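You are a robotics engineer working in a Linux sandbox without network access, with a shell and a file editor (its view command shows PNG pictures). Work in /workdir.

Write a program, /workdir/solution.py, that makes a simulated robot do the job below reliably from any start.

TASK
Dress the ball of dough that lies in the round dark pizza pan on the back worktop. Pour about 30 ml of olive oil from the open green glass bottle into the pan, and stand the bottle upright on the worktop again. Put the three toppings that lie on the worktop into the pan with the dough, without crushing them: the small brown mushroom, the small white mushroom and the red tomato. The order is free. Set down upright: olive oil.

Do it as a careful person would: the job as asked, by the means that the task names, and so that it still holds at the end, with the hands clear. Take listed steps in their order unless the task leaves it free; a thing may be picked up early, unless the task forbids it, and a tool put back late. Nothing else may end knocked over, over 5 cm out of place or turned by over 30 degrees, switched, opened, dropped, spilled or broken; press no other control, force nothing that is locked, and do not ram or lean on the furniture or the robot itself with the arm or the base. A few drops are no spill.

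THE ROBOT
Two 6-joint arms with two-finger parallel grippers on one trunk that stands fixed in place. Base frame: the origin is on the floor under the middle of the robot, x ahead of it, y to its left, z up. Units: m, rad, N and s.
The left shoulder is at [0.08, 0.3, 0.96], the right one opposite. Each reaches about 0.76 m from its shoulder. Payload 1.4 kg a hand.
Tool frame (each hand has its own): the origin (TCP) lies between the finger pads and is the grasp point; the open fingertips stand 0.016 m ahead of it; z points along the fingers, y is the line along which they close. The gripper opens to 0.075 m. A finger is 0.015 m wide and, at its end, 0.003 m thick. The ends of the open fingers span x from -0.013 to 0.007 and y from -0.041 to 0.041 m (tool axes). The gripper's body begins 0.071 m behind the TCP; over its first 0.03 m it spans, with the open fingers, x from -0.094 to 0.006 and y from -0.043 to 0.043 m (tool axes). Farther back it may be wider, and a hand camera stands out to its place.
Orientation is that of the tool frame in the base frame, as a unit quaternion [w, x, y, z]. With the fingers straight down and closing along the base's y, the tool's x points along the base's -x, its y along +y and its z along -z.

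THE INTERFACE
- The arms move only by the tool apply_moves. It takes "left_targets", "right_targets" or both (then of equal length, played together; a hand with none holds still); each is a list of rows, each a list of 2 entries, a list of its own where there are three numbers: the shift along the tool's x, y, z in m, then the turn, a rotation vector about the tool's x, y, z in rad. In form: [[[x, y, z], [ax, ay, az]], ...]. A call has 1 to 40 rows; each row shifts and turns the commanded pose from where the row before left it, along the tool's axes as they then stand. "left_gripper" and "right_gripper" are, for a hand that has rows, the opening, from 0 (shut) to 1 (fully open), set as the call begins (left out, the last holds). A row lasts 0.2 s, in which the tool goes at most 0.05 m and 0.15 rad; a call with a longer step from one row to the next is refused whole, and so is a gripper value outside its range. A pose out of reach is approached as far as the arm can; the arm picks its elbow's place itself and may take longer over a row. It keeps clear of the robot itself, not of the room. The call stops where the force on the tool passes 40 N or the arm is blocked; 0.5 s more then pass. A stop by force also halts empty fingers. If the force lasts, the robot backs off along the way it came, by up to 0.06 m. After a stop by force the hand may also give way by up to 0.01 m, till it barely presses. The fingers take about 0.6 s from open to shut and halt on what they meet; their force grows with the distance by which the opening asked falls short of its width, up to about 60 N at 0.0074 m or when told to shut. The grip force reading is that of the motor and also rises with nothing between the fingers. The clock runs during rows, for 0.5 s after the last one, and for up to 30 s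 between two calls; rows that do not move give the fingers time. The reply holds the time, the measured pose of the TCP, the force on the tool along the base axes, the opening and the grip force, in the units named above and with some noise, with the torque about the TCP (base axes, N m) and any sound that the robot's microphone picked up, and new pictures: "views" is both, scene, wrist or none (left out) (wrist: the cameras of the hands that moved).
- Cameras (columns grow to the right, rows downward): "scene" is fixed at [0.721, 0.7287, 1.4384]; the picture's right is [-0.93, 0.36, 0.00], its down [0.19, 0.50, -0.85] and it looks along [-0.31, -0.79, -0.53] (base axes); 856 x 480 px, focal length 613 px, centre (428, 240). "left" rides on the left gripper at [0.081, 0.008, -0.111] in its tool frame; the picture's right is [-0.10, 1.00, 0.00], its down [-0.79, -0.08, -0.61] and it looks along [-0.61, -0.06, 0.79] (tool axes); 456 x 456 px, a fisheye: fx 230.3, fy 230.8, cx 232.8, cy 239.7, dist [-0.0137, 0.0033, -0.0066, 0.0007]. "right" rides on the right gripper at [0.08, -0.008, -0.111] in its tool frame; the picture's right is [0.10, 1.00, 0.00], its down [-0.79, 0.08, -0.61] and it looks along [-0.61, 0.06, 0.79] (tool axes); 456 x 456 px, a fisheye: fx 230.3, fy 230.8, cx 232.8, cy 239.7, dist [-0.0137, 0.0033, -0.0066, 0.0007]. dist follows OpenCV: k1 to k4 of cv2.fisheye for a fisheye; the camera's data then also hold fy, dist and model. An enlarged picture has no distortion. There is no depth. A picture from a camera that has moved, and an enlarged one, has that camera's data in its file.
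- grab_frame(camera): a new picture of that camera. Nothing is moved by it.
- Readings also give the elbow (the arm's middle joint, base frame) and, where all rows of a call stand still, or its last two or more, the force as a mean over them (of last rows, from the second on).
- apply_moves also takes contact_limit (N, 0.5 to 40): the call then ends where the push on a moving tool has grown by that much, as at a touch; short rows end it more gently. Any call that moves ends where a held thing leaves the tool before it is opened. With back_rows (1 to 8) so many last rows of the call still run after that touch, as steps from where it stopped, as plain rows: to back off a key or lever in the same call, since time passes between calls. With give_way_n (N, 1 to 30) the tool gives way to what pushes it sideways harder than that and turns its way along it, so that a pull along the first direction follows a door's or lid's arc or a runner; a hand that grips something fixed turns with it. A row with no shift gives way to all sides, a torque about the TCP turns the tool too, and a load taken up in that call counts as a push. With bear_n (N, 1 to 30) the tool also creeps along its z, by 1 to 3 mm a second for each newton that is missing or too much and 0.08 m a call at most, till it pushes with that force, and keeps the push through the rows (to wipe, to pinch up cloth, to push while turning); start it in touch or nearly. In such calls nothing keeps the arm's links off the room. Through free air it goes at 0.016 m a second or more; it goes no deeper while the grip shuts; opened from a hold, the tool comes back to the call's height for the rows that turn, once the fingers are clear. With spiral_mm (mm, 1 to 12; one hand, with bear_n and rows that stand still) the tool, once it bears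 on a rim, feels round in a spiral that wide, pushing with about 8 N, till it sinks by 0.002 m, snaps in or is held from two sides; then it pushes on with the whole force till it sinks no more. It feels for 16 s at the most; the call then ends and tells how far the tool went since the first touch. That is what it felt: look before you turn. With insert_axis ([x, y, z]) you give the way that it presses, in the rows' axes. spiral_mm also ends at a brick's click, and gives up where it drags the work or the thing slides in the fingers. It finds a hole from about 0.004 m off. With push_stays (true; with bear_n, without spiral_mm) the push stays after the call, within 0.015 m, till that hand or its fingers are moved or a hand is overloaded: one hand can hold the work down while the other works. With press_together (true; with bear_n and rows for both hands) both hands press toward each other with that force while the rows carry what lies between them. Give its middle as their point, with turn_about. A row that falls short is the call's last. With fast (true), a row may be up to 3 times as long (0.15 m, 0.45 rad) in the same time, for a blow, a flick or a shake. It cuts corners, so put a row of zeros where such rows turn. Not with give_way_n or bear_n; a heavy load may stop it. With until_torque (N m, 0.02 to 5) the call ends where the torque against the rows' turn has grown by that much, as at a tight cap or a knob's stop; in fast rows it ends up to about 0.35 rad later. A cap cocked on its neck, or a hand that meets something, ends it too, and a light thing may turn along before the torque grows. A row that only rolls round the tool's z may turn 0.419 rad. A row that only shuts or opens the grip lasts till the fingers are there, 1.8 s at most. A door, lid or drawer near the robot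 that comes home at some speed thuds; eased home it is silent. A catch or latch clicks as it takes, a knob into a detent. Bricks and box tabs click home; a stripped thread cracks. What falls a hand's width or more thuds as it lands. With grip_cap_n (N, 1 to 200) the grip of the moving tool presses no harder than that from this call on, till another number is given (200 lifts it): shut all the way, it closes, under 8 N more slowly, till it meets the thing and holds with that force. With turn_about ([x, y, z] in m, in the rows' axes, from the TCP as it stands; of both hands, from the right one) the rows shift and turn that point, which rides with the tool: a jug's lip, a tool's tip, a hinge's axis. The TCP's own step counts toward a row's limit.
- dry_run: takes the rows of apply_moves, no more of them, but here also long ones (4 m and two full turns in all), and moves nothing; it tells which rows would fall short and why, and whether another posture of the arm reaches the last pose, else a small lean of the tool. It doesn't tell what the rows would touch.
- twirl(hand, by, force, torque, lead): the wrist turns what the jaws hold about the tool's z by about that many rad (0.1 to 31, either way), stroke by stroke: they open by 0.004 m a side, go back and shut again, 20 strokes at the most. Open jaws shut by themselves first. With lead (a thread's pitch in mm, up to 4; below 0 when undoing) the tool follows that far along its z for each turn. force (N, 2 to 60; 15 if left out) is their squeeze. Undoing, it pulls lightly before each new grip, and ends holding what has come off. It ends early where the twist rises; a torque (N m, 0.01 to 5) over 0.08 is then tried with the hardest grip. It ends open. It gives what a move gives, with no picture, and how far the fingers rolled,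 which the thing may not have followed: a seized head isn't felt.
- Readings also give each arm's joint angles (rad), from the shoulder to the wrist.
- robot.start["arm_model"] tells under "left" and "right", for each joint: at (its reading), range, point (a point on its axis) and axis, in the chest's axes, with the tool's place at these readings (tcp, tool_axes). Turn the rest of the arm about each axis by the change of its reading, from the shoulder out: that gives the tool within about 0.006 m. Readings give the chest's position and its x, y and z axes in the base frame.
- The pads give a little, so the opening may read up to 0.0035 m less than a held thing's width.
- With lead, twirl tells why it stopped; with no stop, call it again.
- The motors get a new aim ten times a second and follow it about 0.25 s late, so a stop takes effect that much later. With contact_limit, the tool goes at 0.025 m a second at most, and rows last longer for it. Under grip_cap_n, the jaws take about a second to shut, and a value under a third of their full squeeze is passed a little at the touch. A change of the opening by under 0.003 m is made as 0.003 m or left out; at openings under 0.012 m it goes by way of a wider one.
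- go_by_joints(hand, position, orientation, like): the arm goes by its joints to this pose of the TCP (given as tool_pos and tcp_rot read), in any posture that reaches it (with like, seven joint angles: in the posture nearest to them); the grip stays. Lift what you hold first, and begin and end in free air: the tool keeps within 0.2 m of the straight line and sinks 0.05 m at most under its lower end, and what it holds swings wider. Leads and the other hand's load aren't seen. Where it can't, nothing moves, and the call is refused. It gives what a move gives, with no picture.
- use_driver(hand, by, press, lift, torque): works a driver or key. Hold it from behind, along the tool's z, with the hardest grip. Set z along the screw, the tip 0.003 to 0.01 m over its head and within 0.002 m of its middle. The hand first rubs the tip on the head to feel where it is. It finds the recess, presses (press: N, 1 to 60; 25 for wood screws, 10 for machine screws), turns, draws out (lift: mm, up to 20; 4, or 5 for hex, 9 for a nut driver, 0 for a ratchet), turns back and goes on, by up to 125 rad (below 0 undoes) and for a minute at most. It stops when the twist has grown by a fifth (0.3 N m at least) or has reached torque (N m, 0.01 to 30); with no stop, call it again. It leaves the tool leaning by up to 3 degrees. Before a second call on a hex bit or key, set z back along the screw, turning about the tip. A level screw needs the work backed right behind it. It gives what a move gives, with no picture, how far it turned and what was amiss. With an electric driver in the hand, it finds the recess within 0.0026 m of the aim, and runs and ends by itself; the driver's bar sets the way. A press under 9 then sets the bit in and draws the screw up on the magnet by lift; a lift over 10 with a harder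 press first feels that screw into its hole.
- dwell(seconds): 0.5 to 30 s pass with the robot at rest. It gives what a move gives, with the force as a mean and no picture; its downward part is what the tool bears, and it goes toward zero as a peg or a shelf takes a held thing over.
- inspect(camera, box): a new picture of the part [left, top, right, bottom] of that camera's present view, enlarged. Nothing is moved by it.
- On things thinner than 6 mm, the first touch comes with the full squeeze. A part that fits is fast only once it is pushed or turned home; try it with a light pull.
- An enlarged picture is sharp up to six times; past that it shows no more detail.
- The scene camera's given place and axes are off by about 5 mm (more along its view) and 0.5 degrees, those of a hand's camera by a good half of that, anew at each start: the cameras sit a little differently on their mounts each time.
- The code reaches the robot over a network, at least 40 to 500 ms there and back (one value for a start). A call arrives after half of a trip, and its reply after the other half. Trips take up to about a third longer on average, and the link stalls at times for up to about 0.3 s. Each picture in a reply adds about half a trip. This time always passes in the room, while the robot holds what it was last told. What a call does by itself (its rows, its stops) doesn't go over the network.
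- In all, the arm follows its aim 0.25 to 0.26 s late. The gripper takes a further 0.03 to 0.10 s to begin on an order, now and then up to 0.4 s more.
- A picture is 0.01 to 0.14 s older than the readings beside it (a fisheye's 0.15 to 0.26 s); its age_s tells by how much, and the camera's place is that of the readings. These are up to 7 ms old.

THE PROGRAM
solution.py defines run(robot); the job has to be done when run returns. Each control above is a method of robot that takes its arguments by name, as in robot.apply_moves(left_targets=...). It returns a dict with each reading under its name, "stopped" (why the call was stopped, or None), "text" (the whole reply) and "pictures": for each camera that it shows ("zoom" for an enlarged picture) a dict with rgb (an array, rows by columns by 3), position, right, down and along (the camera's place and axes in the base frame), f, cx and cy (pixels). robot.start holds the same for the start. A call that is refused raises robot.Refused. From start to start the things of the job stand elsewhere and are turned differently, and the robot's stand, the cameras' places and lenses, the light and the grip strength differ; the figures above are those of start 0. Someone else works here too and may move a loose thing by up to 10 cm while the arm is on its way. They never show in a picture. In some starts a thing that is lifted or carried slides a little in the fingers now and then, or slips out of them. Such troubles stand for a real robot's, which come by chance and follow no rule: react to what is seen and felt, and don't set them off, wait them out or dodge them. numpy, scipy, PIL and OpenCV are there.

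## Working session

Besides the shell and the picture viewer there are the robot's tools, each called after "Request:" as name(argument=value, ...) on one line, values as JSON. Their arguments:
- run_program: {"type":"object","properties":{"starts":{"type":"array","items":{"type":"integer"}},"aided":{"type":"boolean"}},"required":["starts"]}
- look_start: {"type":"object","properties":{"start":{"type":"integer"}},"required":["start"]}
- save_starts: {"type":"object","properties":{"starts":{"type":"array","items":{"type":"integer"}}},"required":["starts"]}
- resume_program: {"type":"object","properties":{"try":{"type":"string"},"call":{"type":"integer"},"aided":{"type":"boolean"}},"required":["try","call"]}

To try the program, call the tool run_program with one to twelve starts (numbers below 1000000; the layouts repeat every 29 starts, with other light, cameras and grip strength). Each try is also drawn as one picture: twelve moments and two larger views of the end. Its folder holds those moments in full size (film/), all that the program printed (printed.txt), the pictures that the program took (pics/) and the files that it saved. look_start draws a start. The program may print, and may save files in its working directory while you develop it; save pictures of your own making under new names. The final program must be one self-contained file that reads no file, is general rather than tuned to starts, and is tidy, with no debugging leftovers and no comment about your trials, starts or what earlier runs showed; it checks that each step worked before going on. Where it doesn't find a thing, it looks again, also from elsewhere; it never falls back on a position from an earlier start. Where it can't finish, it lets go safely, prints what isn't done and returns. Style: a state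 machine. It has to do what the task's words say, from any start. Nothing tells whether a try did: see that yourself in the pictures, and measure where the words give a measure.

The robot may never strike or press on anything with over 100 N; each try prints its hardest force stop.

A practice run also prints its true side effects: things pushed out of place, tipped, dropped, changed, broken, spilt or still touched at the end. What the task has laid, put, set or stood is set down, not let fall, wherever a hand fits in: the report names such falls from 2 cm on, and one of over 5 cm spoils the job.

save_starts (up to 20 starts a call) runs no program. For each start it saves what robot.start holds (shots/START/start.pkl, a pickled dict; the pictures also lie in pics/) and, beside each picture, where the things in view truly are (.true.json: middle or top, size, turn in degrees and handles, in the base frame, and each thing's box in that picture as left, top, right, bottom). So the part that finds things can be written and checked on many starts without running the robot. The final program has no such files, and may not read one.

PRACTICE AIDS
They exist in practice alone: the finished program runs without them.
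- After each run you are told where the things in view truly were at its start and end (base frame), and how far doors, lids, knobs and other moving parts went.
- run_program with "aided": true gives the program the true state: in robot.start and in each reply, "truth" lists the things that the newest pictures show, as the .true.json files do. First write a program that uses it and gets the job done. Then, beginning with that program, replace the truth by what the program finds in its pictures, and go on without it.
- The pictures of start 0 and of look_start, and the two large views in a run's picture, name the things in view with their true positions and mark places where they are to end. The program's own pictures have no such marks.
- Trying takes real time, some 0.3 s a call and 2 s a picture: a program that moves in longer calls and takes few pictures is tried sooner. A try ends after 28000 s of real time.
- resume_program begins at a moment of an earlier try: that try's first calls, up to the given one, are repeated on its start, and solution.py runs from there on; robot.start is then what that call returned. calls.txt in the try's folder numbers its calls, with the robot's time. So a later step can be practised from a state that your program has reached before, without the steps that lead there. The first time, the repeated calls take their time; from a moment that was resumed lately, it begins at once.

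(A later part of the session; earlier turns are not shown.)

View /workdir/view/a.png

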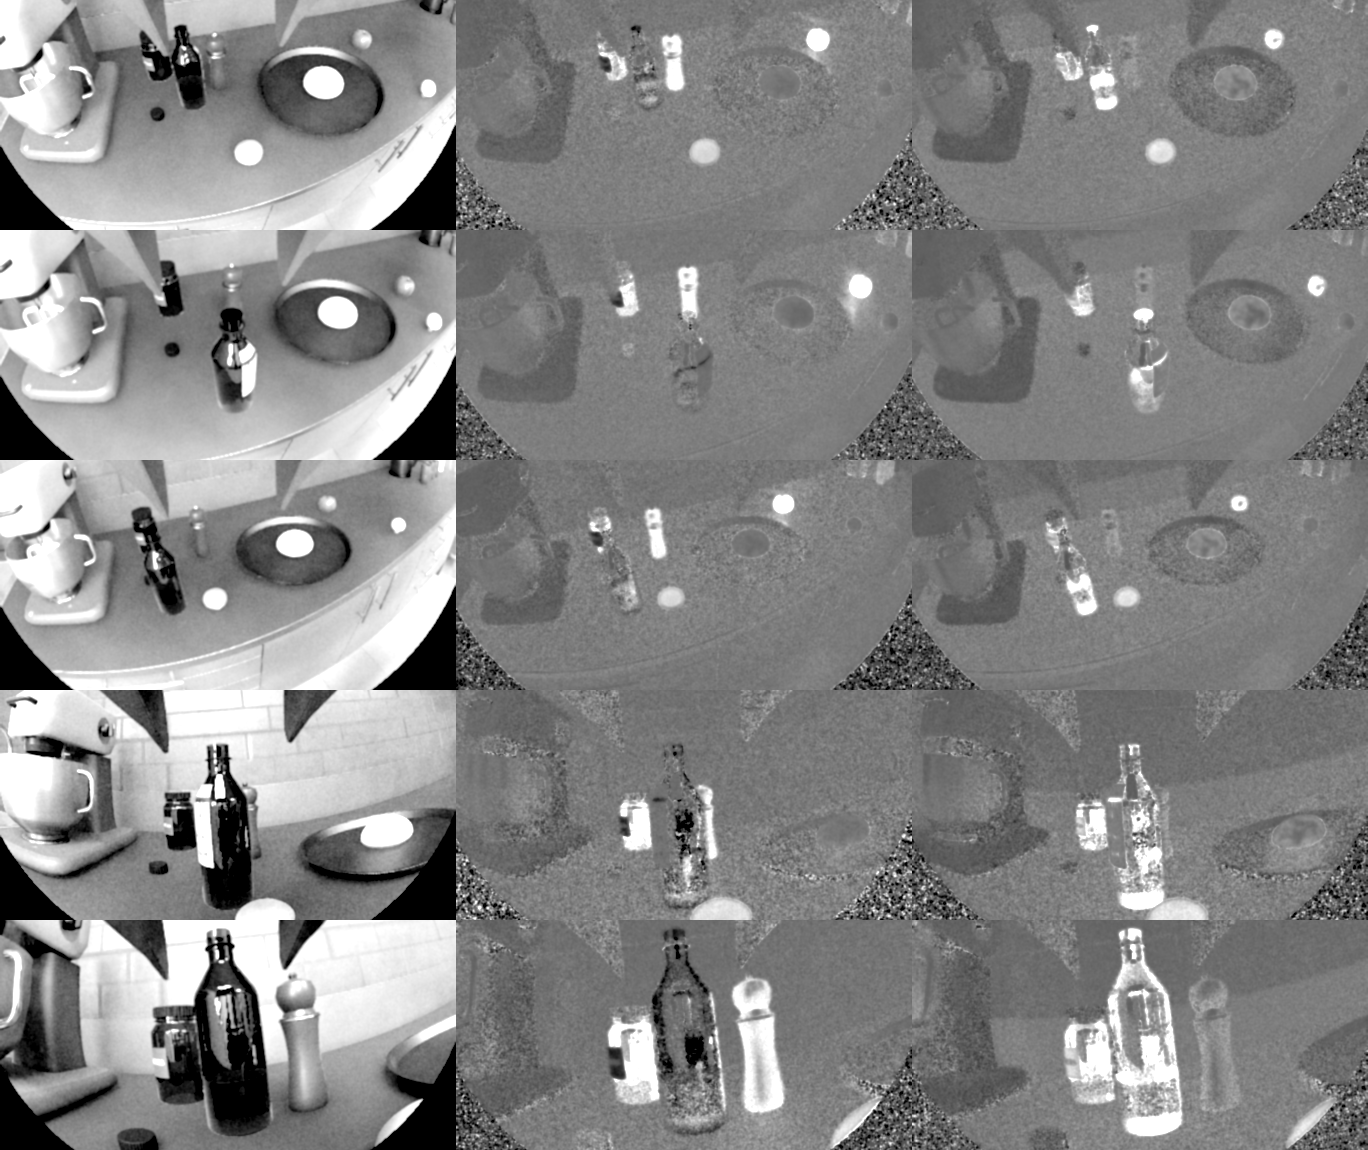

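```bash
cd /workdir; ls; ls dev tools runs; cat dev/base.py
```

```text
dev
pics
runs
shots
solution.py
start0
tools
view
dev:
a1.py
a2.py
a3.py
a4.py
a5.py
base.py
base2.py
e1.py
e2.py
e3.py
e4.py
e5.py
pnp0.py
pnp1.pkl
pnp1.py
vis.py

runs:
003_start0
004_start0
005_start0
006_start0
007_start0
008_start0
009_start0
010_start0
011_start10
011_start16
011_start18
011_start25
011_start26
011_start4

tools:
lay.py
m.py
mont.py
import numpy as np, cv2, pickle, time
from scipy.spatial.transform import Rotation as Rot
from scipy.optimize import least_squares
np.set_printoptions(precision=4,suppress=True,linewidth=200)
def rv(v): return cv2.Rodrigues(np.asarray(v,float))[0]
def logr(R): return Rot.from_matrix(R).as_rotvec()
def quat2R(q): return Rot.from_quat([q[1],q[2],q[3],q[0]]).as_matrix()
def R2quat(R):
    x,y,z,w=Rot.from_matrix(R).as_quat(); return [w,x,y,z]
def ori(yaw,pitch,roll=0.):
    """pitch: below the horizon"""
    c,s=np.cos(pitch),np.sin(pitch)
    R=np.array([[-s,0,c],[0,1,0],[-c,0,-s]])
    return rv([0,0,yaw])@R@rv([0,0,roll])
class Kin:
    def __init__(s,m,chest):
        k=[0,1,3,4,5,6]
        s.at=np.array(m['at'])[k]; s.lim=np.array(m['range'])[k]
        s.pt=np.array(m['point'])[k]+chest; s.ax=np.array(m['axis'])[k]; s.ax/=np.linalg.norm(s.ax,axis=1)[:,None]
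        s.tcp=np.array(m['tcp'])+chest; U,_,V=np.linalg.svd(np.array(m['tool_axes']).T); s.R=U@V
    def chain(s,q):
        R=np.eye(3);t=np.zeros(3);P=[];A=[]
        for i in range(6):
            P.append(R@s.pt[i]+t);A.append(R@s.ax[i])
            Ri=rv(s.ax[i]*(q[i]-s.at[i])); t=t+R@(s.pt[i]-Ri@s.pt[i]); R=R@Ri
        return R@s.tcp+t,R@s.R,np.array(P),np.array(A)
    def fk(s,q): return s.chain(q)[:2]
    def ik(s,p,R,q0,n=40,margin=0.0):
        q=np.array(q0,float)
        for _ in range(n):
            pp,RR,P,A=s.chain(q)
            e=np.r_[p-pp,0.2*cv2.Rodrigues(R@RR.T)[0].ravel()]
            if np.linalg.norm(e)<2e-4: return q,True
            J=np.vstack([np.cross(A,pp-P).T,0.2*A.T])
            d=np.linalg.solve(J.T@J+1e-4*np.eye(6),J.T@e)
            d*=min(1,0.4/np.abs(d).max())
            q=np.clip(q+d,s.lim[:,0]+margin,s.lim[:,1]-margin)
        return q,False
def project(cam,P):
    d=np.atleast_2d(P)-cam['position']
    x,y,z=d@cam['right'],d@cam['down'],d@cam['along']
    if cam.get('model')=='fisheye':
        r=np.hypot(x,y)+1e-12; t=np.arctan2(r,z); k=cam['dist']
        td=t*(1+k[0]*t**2+k[1]*t**4+k[2]*t**6+k[3]*t**8)
        return np.c_[cam['cx']+cam['f']*td*x/r,cam['cy']+cam['fy']*td*y/r]
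    return np.c_[cam['cx']+cam['f']*x/z,cam['cy']+cam.get('fy',cam['f'])*y/z]
def rays(cam,uv):
    uv=np.atleast_2d(uv).astype(float)
    x=(uv[:,0]-cam['cx'])/cam['f'];y=(uv[:,1]-cam['cy'])/cam.get('fy',cam['f'])
    if cam.get('model')=='fisheye':
        td=np.hypot(x,y)+1e-12;t=td.copy();k=cam['dist']
        for _ in range(6): t=td/(1+k[0]*t**2+k[1]*t**4+k[2]*t**6+k[3]*t**8)
        d=np.c_[np.sin(t)*x/td,np.sin(t)*y/td,np.cos(t)]
    else:
        d=np.c_[x,y,np.ones_like(x)];d/=np.linalg.norm(d,axis=1)[:,None]
    return d@np.array([cam['right'],cam['down'],cam['along']])
class Bot:
    def __init__(s,robot):
        s.r=robot;s.last=robot.start;s.log=[]
        s.kin={h:Kin(robot.start['arm_model'][h],np.array(robot.start['chest position'])) for h in('left','right')}
        s.cmd={h:s.pose(h) for h in s.kin}
        s.log.append(('start',{},robot.start,dict(s.cmd)))
    def call(s,name,**kw):
        r=getattr(s.r,name)(**kw)
        if 'left_tool_pos' in r: s.last=r
        s.log.append((name,kw,r,dict(s.cmd)))
        return r
    def save(s): pickle.dump(s.log,open('log.pkl','wb'))
    def pose(s,h): return np.array(s.last[h+'_tool_pos']),quat2R(s.last[h+'_tcp_rot'])
    def q(s,h): return np.array(s.last[h+'_joint angles'])[[0,1,3,4,5,6]]
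    def rows(s,h,way,step=0.04,turn=0.12):
        p,R=s.cmd[h];out=[]
        for p1,R1 in way:
            p1=np.array(p1,float);w=logr(R.T@R1)
            n=max(1,int(np.ceil(max(np.linalg.norm(p1-p)/step,np.linalg.norm(w)/turn))))
            for i in range(n):
                Ri=R@rv(w*i/n); out.append([(Ri.T@(p1-p)/n).tolist(),(w/n).tolist()])
            p,R=p1,R1
        s.cmd[h]=(p,R);return out
    def go(s,left=None,right=None,step=0.04,turn=0.12,**kw):
        rows={h:s.rows(h,w,step,turn) for h,w in(('left',left),('right',right)) if w}
        n=max(map(len,rows.values()))
        for h in rows: rows[h]+=[[[0,0,0],[0,0,0]]]*(n-len(rows[h]))
        for i in range(0,n,40):
            r=s.call('apply_moves',**{h+'_targets':v[i:i+40] for h,v in rows.items()},**kw)
            if r['stopped'] or 'out of reach' in r['text']: print('!!',r['stopped'],[l for l in r['text'].split('\n') if 'reach' in l])
        return r
    def err(s,h):
        p,R=s.pose(h);pc,Rc=s.cmd[h]
        return f"{h} at {p} d_mm {np.round((p-pc)*1e3,1)} d_deg {np.round(np.degrees(logr(R@Rc.T)),1)} F {s.last[h+'_wrist_force']} w {s.last[h+'_width']} g {s.last[h+'_gripper_force']}"
def thing(r,name,k=0):
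    t=[t for t in r.get('truth',[]) if t['name']==name]
    return t[k] if len(t)>k else None
D=np.radians
```

```bash
cd /workdir; cat dev/base2.py; cat dev/vis.py; cat dev/e4.py; cat tools/m.py
```

```text
KJ=np.array([80,80,80,10,10,10.])
class Bot2(Bot):
    def __init__(s,robot):
        super().__init__(robot)
        s.des=dict(s.cmd);s.qd={h:s.q(h) for h in s.kin};s.load={h:0. for h in s.kin};s.com={h:np.zeros(3) for h in s.kin};s.trim={h:np.zeros(6) for h in s.kin}
    def sag(s,h,q):
        p,R,P,A=s.kin[h].chain(q);c=p+R@s.com[h]
        return np.cross(A,c-P)[:,2]/KJ
    def path(s,h,way,step,turn,load):
        p,R=s.des[h];pts=[]
        for p1,R1 in way:
            p1=np.array(p1,float);w=logr(R.T@R1)
            n=max(1,int(np.ceil(max(np.linalg.norm(p1-p)/step,np.linalg.norm(w)/turn))))
            pts+=[(p+(p1-p)*i/n,R@rv(w*i/n)) for i in range(1,n+1)];p,R=p1,R1
        s.des[h]=(p,R);out=[];l0=s.load[h];l1=l0 if load is None else load
        for i,(p,R) in enumerate(pts):
            q,ok=s.kin[h].ik(p,R,s.qd[h]);s.qd[h]=q
            if not ok: print('IK fail',h,p)
            out.append(s.kin[h].fk(q+s.sag(h,q)*(l0+(l1-l0)*(i+1)/len(pts))+s.trim[h]))
        s.load[h]=l1
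        return out
    def mv(s,left=None,right=None,step=0.04,turn=0.12,load=None,**kw):
        a={h:s.path(h,w,step,turn,load if h=='left' else None) for h,w in(('left',left),('right',right)) if w}
        r=s.go(**a,step=0.049,turn=0.149,**kw)
        s.log[-1]+=(dict(s.des),dict(s.qd),dict(s.load))
        if r['stopped']:
            for h in a: s.cmd[h]=s.des[h]=s.pose(h);s.load[h]=0;s.qd[h]=s.q(h)
        return r
    def e2(s,h):
        p,R=s.pose(h);pc,Rc=s.des[h]
        return f"d_mm {np.round((p-pc)*1e3,1)} dq {np.round(np.degrees(s.q(h)-s.qd[h]),1)} w {s.last[h+'_width']}"
    def zoom(b,camname,P,half):
        cam=[l[2]['pictures'][camname] for l in b.log if camname in l[2]['pictures']][-1]
        u,v=project(cam,P)[0];h=half*cam['f']/np.linalg.norm(P-cam['position'])
        return b.call('inspect',camera=camname,box=[int(u-h),int(v-h),int(u+h),int(v+h)])
from base import *
TOP=0.82
BALLS={'tomato':(0.033,0.0255),'brown':(0.025,0.030),'white':(0.025,0.030),'dough':(0.05,0.026)}
def tones(cam):
    """lightness relative to the worktop, redness and yellowness"""
    rgb=cv2.GaussianBlur(cam['rgb'].astype(np.float32),(0,0),0.8)+4
    h,w=rgb.shape[:2]
    v,u=np.mgrid[2:h:6,2:w:6];u=u.ravel();v=v.ravel()
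    d=rays(cam,np.c_[u,v]);t=(TOP-cam['position'][2])/np.minimum(d[:,2],-1e-6)
    P=cam['position']+d*t[:,None]
    on=(P[:,0]>0.42)&(P[:,0]<0.85)&(abs(P[:,1])<0.6)&(rgb[v,u,1]>22)
    if on.sum()<50: on=rgb[v,u,1]>22
    s=rgb[v[on],u[on]]
    lg=np.log(rgb);ls=np.log(s)
    return rgb.mean(2)/np.median(s.mean(1)),lg[...,0]-lg[...,1]-np.median(ls[:,0]-ls[:,1]),lg[...,1]-lg[...,2]-np.median(ls[:,1]-ls[:,2])
def blobs(cam,mask):
    out=[]
    mask=cv2.morphologyEx(mask.astype(np.uint8),cv2.MORPH_OPEN,np.ones((3,3),np.uint8))
    for c in cv2.findContours(mask,cv2.RETR_EXTERNAL,cv2.CHAIN_APPROX_NONE)[0]:
        if len(c)<14: continue
        d=rays(cam,c[:,0]);m=d.mean(0);m/=np.linalg.norm(m)
        if (d@m).min()<0.8: continue
        e1=np.cross(m,cam['down']);e1/=np.linalg.norm(e1);e2=np.cross(m,e1)
        xy=(np.c_[d@e1,d@e2]/(d@m)[:,None]*1000).astype(np.float32)
        hull=cv2.convexHull(xy);M=cv2.moments(hull)
        if M['m00']<1: continue
        ev=np.linalg.eigvalsh(np.array([[M['mu20'],M['mu11']],[M['mu11'],M['mu02']]])/M['m00'])
        b,a=2*np.sqrt(ev)
        way=m+(e1*M['m10']+e2*M['m01'])/M['m00']/1000;way/=np.linalg.norm(way)
        out.append(dict(way=way,ang=np.arctan(a/1000)+0.5/cam['f'],ratio=b/a,fill=cv2.contourArea(xy)/(np.pi*a*b),uv=c[:,0].mean(0),n=len(c)))
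    return out
def masks(cam):
    L,a,b=tones(cam)
    return {'tomato':(a>0.6)&(L>0.5),'brown':(a>0.09)&(a<0.5)&(b>0.1)&(L>1.0),'white':(L>1.55)&(abs(a)<0.1)&(b<0.2)},(L,a,b)
def truth(L):
    T={}
    for l in L:
        for t in l[2].get('truth',[]):
            n=t['name']
            if n=='mushroom': n='brown' if t['centre'][1]>0 else 'white'
            n={'dough ball':'dough','olive oil bottle':'bottle','pizza pan':'pan','pepper mill':'mill'}.get(n,n)
            if 'centre' in t: T.setdefault(n,np.array(t['centre']))
    return T
def moved(cam,x,tcp):
    R=rv(x[:3]);c=dict(cam)
    for k in('right','down','along'):c[k]=R@cam[k]
    c['position']=tcp+R@(cam['position']-tcp)+x[3:];return c
def run(robot):
    b=Bot2(robot)
    try: go(b,robot)
    finally: b.save()
def go(b,robot):
    bt=np.array(thing(robot.start,'olive oil bottle')['centre']);pan=np.array(thing(robot.start,'pizza pan')['centre'])
    pl,Rl=b.cmd['left'];pr,Rr=b.cmd['right']
    spot=np.r_[pan[:2]+OFF,0.825]
    Rv=ori(D(45),D(55))
    b.mv(left=[(pl+[0,0,0.1],Rl),([0.40,0.3,1.12],ori(0,D(60))),([0.36,0.3,1.12],ori(0,D(40)))],right=[(pr+[0,0,0.1],Rr),([0.40,-0.3,1.12],ori(0,D(60))),(np.r_[pan[:2]+[-0.095,0],0.825]-0.2*Rv[:,2]+[0,0,0.05],Rv)],views='both')
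    th=D(22)
    def level(bt,R):
        b.mv(left=[(np.r_[bt[:2],0.92]-0.1*R[:,2],R)],left_gripper=1,views='wrist')
        b.zoom('left',np.r_[bt[:2],0.915],0.125);b.zoom('left',np.r_[bt[:2],0.87],0.07)
    for att in range(3):
        R=ori(np.arctan2(bt[1]-0.3,bt[0]-0.06),th)
        g=np.r_[bt[:2],0.92]
        level(bt,R)
        g=g+0.008*np.r_[R[:2,2],0]
        b.mv(left=[(g,R)],step=0.02)
        b.mv(left=[(g,R)]*5,left_gripper=0)
        b.com['left']=R.T@[-0.005,0,-0.025]
        b.mv(left=[(g+[0,0,0.01],R)]*5,load=4.5)
        r=b.mv(left=[(g+[0,0,0.1],R)],step=0.02,views='scene')
        if not r['stopped']: break
        b.mv(left=[b.des['left']]*4,left_gripper=1);bt=np.array(thing(b.last,'olive oil bottle')['centre'])
    mouth=R.T@(np.r_[bt[:2],1.018]-g)
    def pose(phi,z):
        Rp=ori(D(-15),th,D(phi)); return (np.r_[spot[:2]+[0.003,0.01],z]-Rp@mouth,Rp)
    b.mv(left=[pose(30,1.09),pose(50,1.02),pose(70,0.97),pose(80,0.95),pose(PH0-2,0.945)],step=0.02,turn=0.08,views='both')
    for phi in np.arange(PH0,PH1+.01,0.5):
        b.mv(left=[pose(phi,0.945)]*8)
        r=b.zoom('right',spot+[0,0,0.04],0.14) if (phi*2)%PICS==0 else b.last
        t=thing(r,'olive oil bottle');ax=b.pose('left')[1]@R.T@[0,0,1]
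        print(phi,b.last['time_s'],round(np.degrees(np.arccos(ax[2])),2),t['tilt'],t['foot_top_z'])
    for i in range(1):
        b.call('dwell',seconds=3);b.zoom('right',spot+[0,0,0.04],0.14)
    b.mv(left=[pose(70,0.97)]);b.zoom('right',spot+[0,0,0.04],0.14)
    b.mv(left=[pose(50,1.02),pose(30,1.09),(g+[0,0,0.1],R),(g+[0,0,0.01],R)],views='both');b.zoom('right',spot+[0,0,0.04],0.14)
    b.mv(left=[(g,R)]*5,load=0)
    b.mv(left=[(g,R)]*4,left_gripper=1)
    level(np.array(thing(b.last,'olive oil bottle')['centre']),R)
    for i in (5,):
        b.call('dwell',seconds=i);b.zoom('right',spot+[0,0,0.04],0.14);b.zoom('scene',spot,0.14)
#!/usr/bin/env python3
"""montage: m.py out cols height files..."""
import sys,cv2,numpy as np,os
out,cols,h=sys.argv[1],int(sys.argv[2]),int(sys.argv[3])
g=float(os.environ.get('G',1))
ims=[]
for f in sys.argv[4:]:
    im=cv2.imread(f)
    if g!=1: im=(255*(im/255.)**g).astype(np.uint8)
    im=cv2.resize(im,(int(im.shape[1]*h/im.shape[0]),h),interpolation=cv2.INTER_AREA)
    cv2.putText(im,os.path.basename(f)[:-4],(4,14),0,0.45,(0,255,255),1)
    ims.append(im)
rows=[np.hstack(ims[i:i+cols]) for i in range(0,len(ims),cols)]
W=max(r.shape[1] for r in rows)
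cv2.imwrite(out,np.vstack([np.pad(r,((0,0),(0,W-r.shape[1]),(0,0))) for r in rows]))
```

```bash
cd /workdir; for r in 007 008 009 010; do echo == $r; ls runs/${r}_start0/pics | grep png | tr '\n' ' '; echo; cat runs/${r}_start0/printed.txt | head -30; done; cat shots/0/pics/000_scene.true.json | head -c 2500
```

```text
== 007
000_left.png 000_right.png 000_scene.png 001_left.png 001_right.png 001_scene.png 007_scene.png 014_scene.png 015_left.png 015_scene.png 017_zoom.png 018_zoom.png 020_zoom.png 021_zoom.png 023_zoom.png 024_zoom.png 026_zoom.png 027_zoom.png 030_zoom.png 031_zoom.png 033_zoom.png 034_zoom.png 036_zoom.png 037_zoom.png 039_zoom.png 040_zoom.png 042_zoom.png 043_zoom.png 046_zoom.png 047_zoom.png 049_zoom.png 050_zoom.png 052_zoom.png 053_zoom.png 055_zoom.png 056_zoom.png 058_zoom.png 059_zoom.png 060_left.png 060_scene.png 063_left.png 063_scene.png 
d_mm [-3.1 -1.3 -0.2] dq [ 0.  -0.6  0.4  0.6 -0.1  0. ] w 0.0601
d_mm [-0.  -0.5 -3.1] dq [ 0.   0.5  0.4 -1.2 -0.1  0. ] w 0.0601 {'name': 'olive oil bottle', 'centre': [0.589, 0.325, 0.924], 'size': [0.062, 0.062, 0.198], 'yaw': 132.0, 'tilt': 0, 'foot_top_z': [0.825, 1.023]}
!! stopped in row 5 (left hand): the held thing left the tool; the commanded pose is now the measured one []
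d_mm [0. 0. 0.] dq [0. 0. 0. 0. 0. 0.] w 0.0 {'name': 'olive oil bottle', 'centre': [0.595, 0.328, 0.919], 'size': [0.062, 0.062, 0.198], 'yaw': 139.0, 'tilt': 0, 'foot_top_z': [0.82, 1.018]}
d_mm [-4.  -1.  -0.5] dq [ 0.  -0.7  0.8  0.3 -0.1  0.2] w 0.0595
d_mm [-0.4  0.3 -4.1] dq [-0.1  0.5  0.1 -0.4  0.   0. ] w 0.0595 {'name': 'olive oil bottle', 'centre': [0.599, 0.328, 0.923], 'size': [0.062, 0.062, 0.198], 'yaw': 138.0, 'tilt': 1, 'foot_top_z': [0.824, 1.022]}
d_mm [3.2 0.6 2. ] dq [-0.1  0.3 -0.  -1.4 -0.1  0.1] w 0.0595 {'name': 'olive oil bottle', 'centre': [0.603, 0.328, 1.02], 'size': [0.062, 0.062, 0.198], 'yaw': 138.0, 'tilt': 1, 'foot_top_z': [0.92, 1.12]}
d_mm [ 4.2 -2.3 21.8] dq [ 0.2 -1.3 -0.9 -0.3  0.7  0.2] w 0.0595
76 29.1 d_mm [ 3.8 -3.7 21.8] dq [ 0.3 -1.4 -0.7 -0.4  0.6  0. ] w 0.0595 {'centre': [0.635, 0.104, 0.919], 'tilt': 72}
78 30.1 d_mm [ 3.6 -2.9 21. ] dq [ 0.3 -1.3 -0.5 -0.8  0.5  0. ] w 0.0595 {'centre': [0.636, 0.104, 0.921], 'tilt': 74}
80 31.4 d_mm [ 3.3 -2.4 19.7] dq [ 0.2 -1.2 -0.4 -1.1  0.5 -0. ] w 0.0595 {'centre': [0.637, 0.105, 0.922], 'tilt': 75}
82 32.4 d_mm [ 2.9 -2.3 17.9] dq [ 0.1 -1.1 -0.2 -1.4  0.4  0.1] w 0.0595 {'centre': [0.638, 0.105, 0.924], 'tilt': 77}
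84 33.4 d_mm [ 2.2 -2.3 16.5] dq [ 0.2 -1.  -0.  -1.8  0.4 -0.2] w 0.0595 {'centre': [0.638, 0.105, 0.926], 'tilt': 79}
86 34.4 d_mm [ 1.7 -1.8 15. ] dq [ 0.2 -0.9  0.2 -1.8  0.4 -0. ] w 0.0595 {'centre': [0.639, 0.105, 0.927], 'tilt': 81}
88 35.6 d_mm [ 1.3 -2.  13.2] dq [ 0.2 -0.7  0.3 -1.9  0.5 -0.1] w 0.0595 {'centre': [0.64, 0.105, 0.929], 'tilt': 83}
90 36.6 d_mm [ 1.3 -2.  13.4] dq [ 0.2 -0.7  0.2 -2.   0.5 -0. ] w 0.0595 {'centre': [0.641, 0.105, 0.931], 'tilt': 84}
92 37.8 d_mm [ 1.8 -1.7 12.2] dq [ 0.1 -0.5  0.1 -1.9  0.4 -0.1] w 0.0595 {'centre': [0.642, 0.105, 0.934], 'tilt': 86}
94 38.8 d_mm [ 1.6 -1.5 11.6] dq [ 0.1 -0.6  0.1 -1.8  0.4 -0. ] w 0.0595 {'centre': [0.643, 0.104, 0.936], 'tilt': 88}
96 39.9 d_mm [ 1.8 -1.3 10.7] dq [ 0.1 -0.4  0.  -1.7  0.4 -0.1] w 0.0595 {'centre': [0.644, 0.104, 0.938], 'tilt': 90}
98 40.9 d_mm [ 1.2 -1.7 10.2] dq [ 0.2 -0.4  0.2 -1.9  0.4 -0.3] w 0.0595 {'centre': [0.645, 0.103, 0.941], 'tilt': 92}
100 42.1 d_mm [ 2.  -0.6 10.2] dq [ 0.  -0.3  0.1 -2.1  0.3 -0.4] w 0.0595 {'centre': [0.647, 0.103, 0.944], 'tilt': 93}
102 43.1 d_mm [ 1.9 -0.4  9.4] dq [ 0.  -0.2  0.2 -2.1  0.3 -0.3] w 0.0595 {'centre': [0.648, 0.102, 0.946], 'tilt': 95}
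== 008
000_left.png 000_right.png 000_scene.png 001_left.png 001_right.png 001_scene.png 002_left.png 003_zoom.png 004_zoom.png 009_scene.png 010_left.png 010_scene.png 012_zoom.png 014_zoom.png 017_zoom.png 019_zoom.png 021_zoom.png 024_zoom.png 026_zoom.png 028_zoom.png 031_zoom.png 033_zoom.png 035_zoom.png 038_zoom.png 040_zoom.png 043_zoom.png 045_zoom.png 048_zoom.png 050_zoom.png 051_left.png 051_scene.png 052_zoom.png 055_left.png 057_zoom.png 058_zoom.png 060_zoom.png 061_zoom.png 064_zoom.png 065_zoom.png 068_zoom.png 069_zoom.png 
90.0 21.4 81.79 83 [0.888, 0.991]
90.5 23.7 82.16 83 [0.89, 0.992]
91.0 26.0 82.57 84 [0.892, 0.992]
91.5 28.3 83.0 84 [0.893, 0.992]
92.0 30.6 83.61 85 [0.894, 0.992]
92.5 32.9 83.93 85 [0.895, 0.991]
93.0 35.2 84.56 86 [0.897, 0.991]
93.5 37.5 84.89 86 [0.898, 0.99]
94.0 39.8 85.41 87 [0.899, 0.99]
94.5 42.1 85.86 87 [0.9, 0.989]
95.0 44.4 86.2 88 [0.902, 0.989]
95.5 46.7 86.71 88 [0.903, 0.989]
96.0 49.0 87.15 89 [0.905, 0.988]
== 009
000_left.png 000_right.png 000_scene.png 001_left.png 001_right.png 001_scene.png 002_left.png 003_zoom.png 004_zoom.png 009_scene.png 010_left.png 010_scene.png 015_zoom.png 021_zoom.png 026_zoom.png 029_zoom.png 030_left.png 030_scene.png 031_zoom.png 034_left.png 036_zoom.png 037_zoom.png 040_zoom.png 
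95.0 20.6 86.92 88 [0.91, 0.994]
95.5 22.8 87.36 89 [0.912, 0.994]
96.0 25.0 87.36 89 [0.912, 0.994]
96.5 27.3 88.0 89 [0.914, 0.994]
97.0 29.5 88.62 90 [0.915, 0.994]
97.5 31.6 89.31 91 [0.915, 0.996]
98.0 33.8 89.31 91 [0.916, 0.997]
98.5 36.1 90.06 92 [0.915, 0.999]
99.0 38.3 90.44 92 [0.915, 1.0]
Traceback (most recent call last):
  File "solution.py", line 132, in run
    try: go(b,robot)
         ~~^^^^^^^^^
  File "solution.py", line 173, in go
    b.call('dwell',seconds=i);b.zoom('right',spot+[0,0,0.04],0.14);b.zoom('scene',spot,0.14)
                                                                   ~~~~~~^^^^^^^^^^^^^^^^^^^
  File "solution.py", line 129, in zoom
    return b.call('inspect',camera=camname,box=[int(u-h),int(v-h),int(u+h),int(v+h)])
           ~~~~~~^^^^^^^^^^^^^^^^^^^^^^^^^^^^^^^^^^^^^^^^^^^^^^^^^^^^^^^^^^^^^^^^^^^^
  File "solution.py", line 64, in call
    r=getattr(s.r,name)(**kw)
== 010
000_left.png 000_right.png 000_scene.png 001_left.png 001_right.png 001_scene.png 002_left.png 003_zoom.png 004_zoom.png 009_scene.png 010_left.png 010_scene.png 012_zoom.png 014_zoom.png 017_zoom.png 019_zoom.png 021_zoom.png 024_zoom.png 026_zoom.png 028_zoom.png 031_zoom.png 033_zoom.png 036_zoom.png 037_left.png 037_scene.png 038_zoom.png 041_left.png 043_zoom.png 044_zoom.png 047_zoom.png 048_zoom.png 
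95.0 21.6 86.47 88 [0.905, 0.992]
95.5 23.9 86.7 88 [0.906, 0.993]
96.0 26.2 87.24 89 [0.908, 0.993]
96.5 28.5 87.5 89 [0.909, 0.993]
97.0 30.8 88.35 90 [0.911, 0.992]
97.5 33.1 88.61 90 [0.912, 0.994]
98.0 35.4 88.88 91 [0.911, 0.995]
98.5 37.7 89.34 91 [0.911, 0.996]
99.0 40.0 89.94 92 [0.911, 0.998]
{"time_s": 0.0, "things": [{"name": "olive oil bottle", "centre": [0.586, 0.326, 0.919], "size": [0.062, 0.062, 0.198], "yaw": 132.0, "tilt": 0, "foot_top_z": [0.82, 1.018], "box": [379, 376, 440, 480]}, {"name": "pizza pan", "centre": [0.67, 0.0, 0.831], "size": [0.334, 0.326, 0.022], "yaw": -90.0, "tilt": 0, "foot_top_z": [0.82, 0.842], "box": [164, 275, 397, 428]}, {"name": "back counter worktop", "top": [0.748, -0.305, 0.82], "size": [2.362, 0.576], "yaw": -90.0}, {"name": "mushroom", "centre": [0.478, 0.275, 0.842], "size": [0.05, 0.05, 0.044], "yaw": -149.0, "tilt": 0, "foot_top_z": [0.82, 0.864], "box": [460, 417, 502, 458]}, {"name": "mushroom", "centre": [0.469, -0.258, 0.842], "size": [0.05, 0.05, 0.044], "yaw": 11.0, "tilt": 0, "foot_top_z": [0.82, 0.864], "box": [353, 217, 380, 243]}, {"name": "tomato", "centre": [0.638, -0.349, 0.846], "size": [0.066, 0.066, 0.051], "yaw": 178.0, "tilt": 0, "foot_top_z": [0.82, 0.871], "box": [251, 202, 287, 238]}, {"name": "lid", "centre": [0.7, 0.4, 0.828], "size": [0.032, 0.032, 0.016], "yaw": -90.0, "tilt": 0, "foot_top_z": [0.82, 0.836]}, {"name": "pepper mill", "centre": [0.773, 0.241, 0.871], "size": [0.047, 0.047, 0.103], "yaw": -90.0, "tilt": 0, "foot_top_z": [0.82, 0.923], "box": [192, 431, 245, 480]}, {"name": "top left back counter drawer", "centre": [0.688, 0.484, 0.709], "handles": [[0.45, 0.484, 0.724]], "moves": "slides", "axis": [-1.0, 0.0, 0.0], "now": 0.0, "shut_open": [0.0, 0.455]}, {"name": "pepper mill head",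 "centre": [0.773, 0.241, 0.943], "moves": "turns", "axis": [0.0, 0.0, -1.0], "pivot": [0.773, 0.241, 0.819], "now": 0.0, "shut_open": [0.0, 360.0], "box": [187, 406, 234, 458]}, {"name": "dough ball", "centre": [0.67, 0.0, 0.844], "corners": [[0.711, -0.029, 0.838], [0.7, 0.041, 0.838], [0.629, 0.029, 0.838], [0.641, -0.041, 0.838]], "top_z": 0.869, "box": [249, 313, 319, 367]}, {"name": "mixer bowl", "centre": [0.68, 0.617, 0.936], "size": [0.237, 0.2, 0.15], "yaw": -90.0, "tilt": 0, "foot_top_z": [0.86, 1.011], "handles": [[0.68, 0.505, 0.96]]}, {"name": "middle back counter cupboard door", "centre": [0.497, -0.403, 0.47], "handles": [[0.45, -0.253, 0.666]], "moves": "turns", "axis": [0.0, 0.0, 1.0], "pivot": [0.488, -0.599, 0.469], "now": 0.0, "shut_open": [0.0, 94.0]}, {"name": "stand mixer beater", "centre": [0.68, 0.635, 0.951], "moves": "turns", "axis": [0.0, 0.0, 1.0], "pivot": [0.68, 0.635, 1.008], "now": 0.0, "shut_open": [0.0, 180.0]}]}
```

```bash
cd /workdir; G=0.7 tools/m.py view/a.png 4 456 runs/009_start0/pics/{003,004,036,037}_zoom.png runs/010_start0/pics/{003,004,043,044}_zoom.png; G=0.7 tools/m.py view/b.png 5 380 runs/010_start0/pics/{012,014,017,019,021,024,026,028,031,033,036,038,047}_zoom.png
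```

```text
(no output)
```

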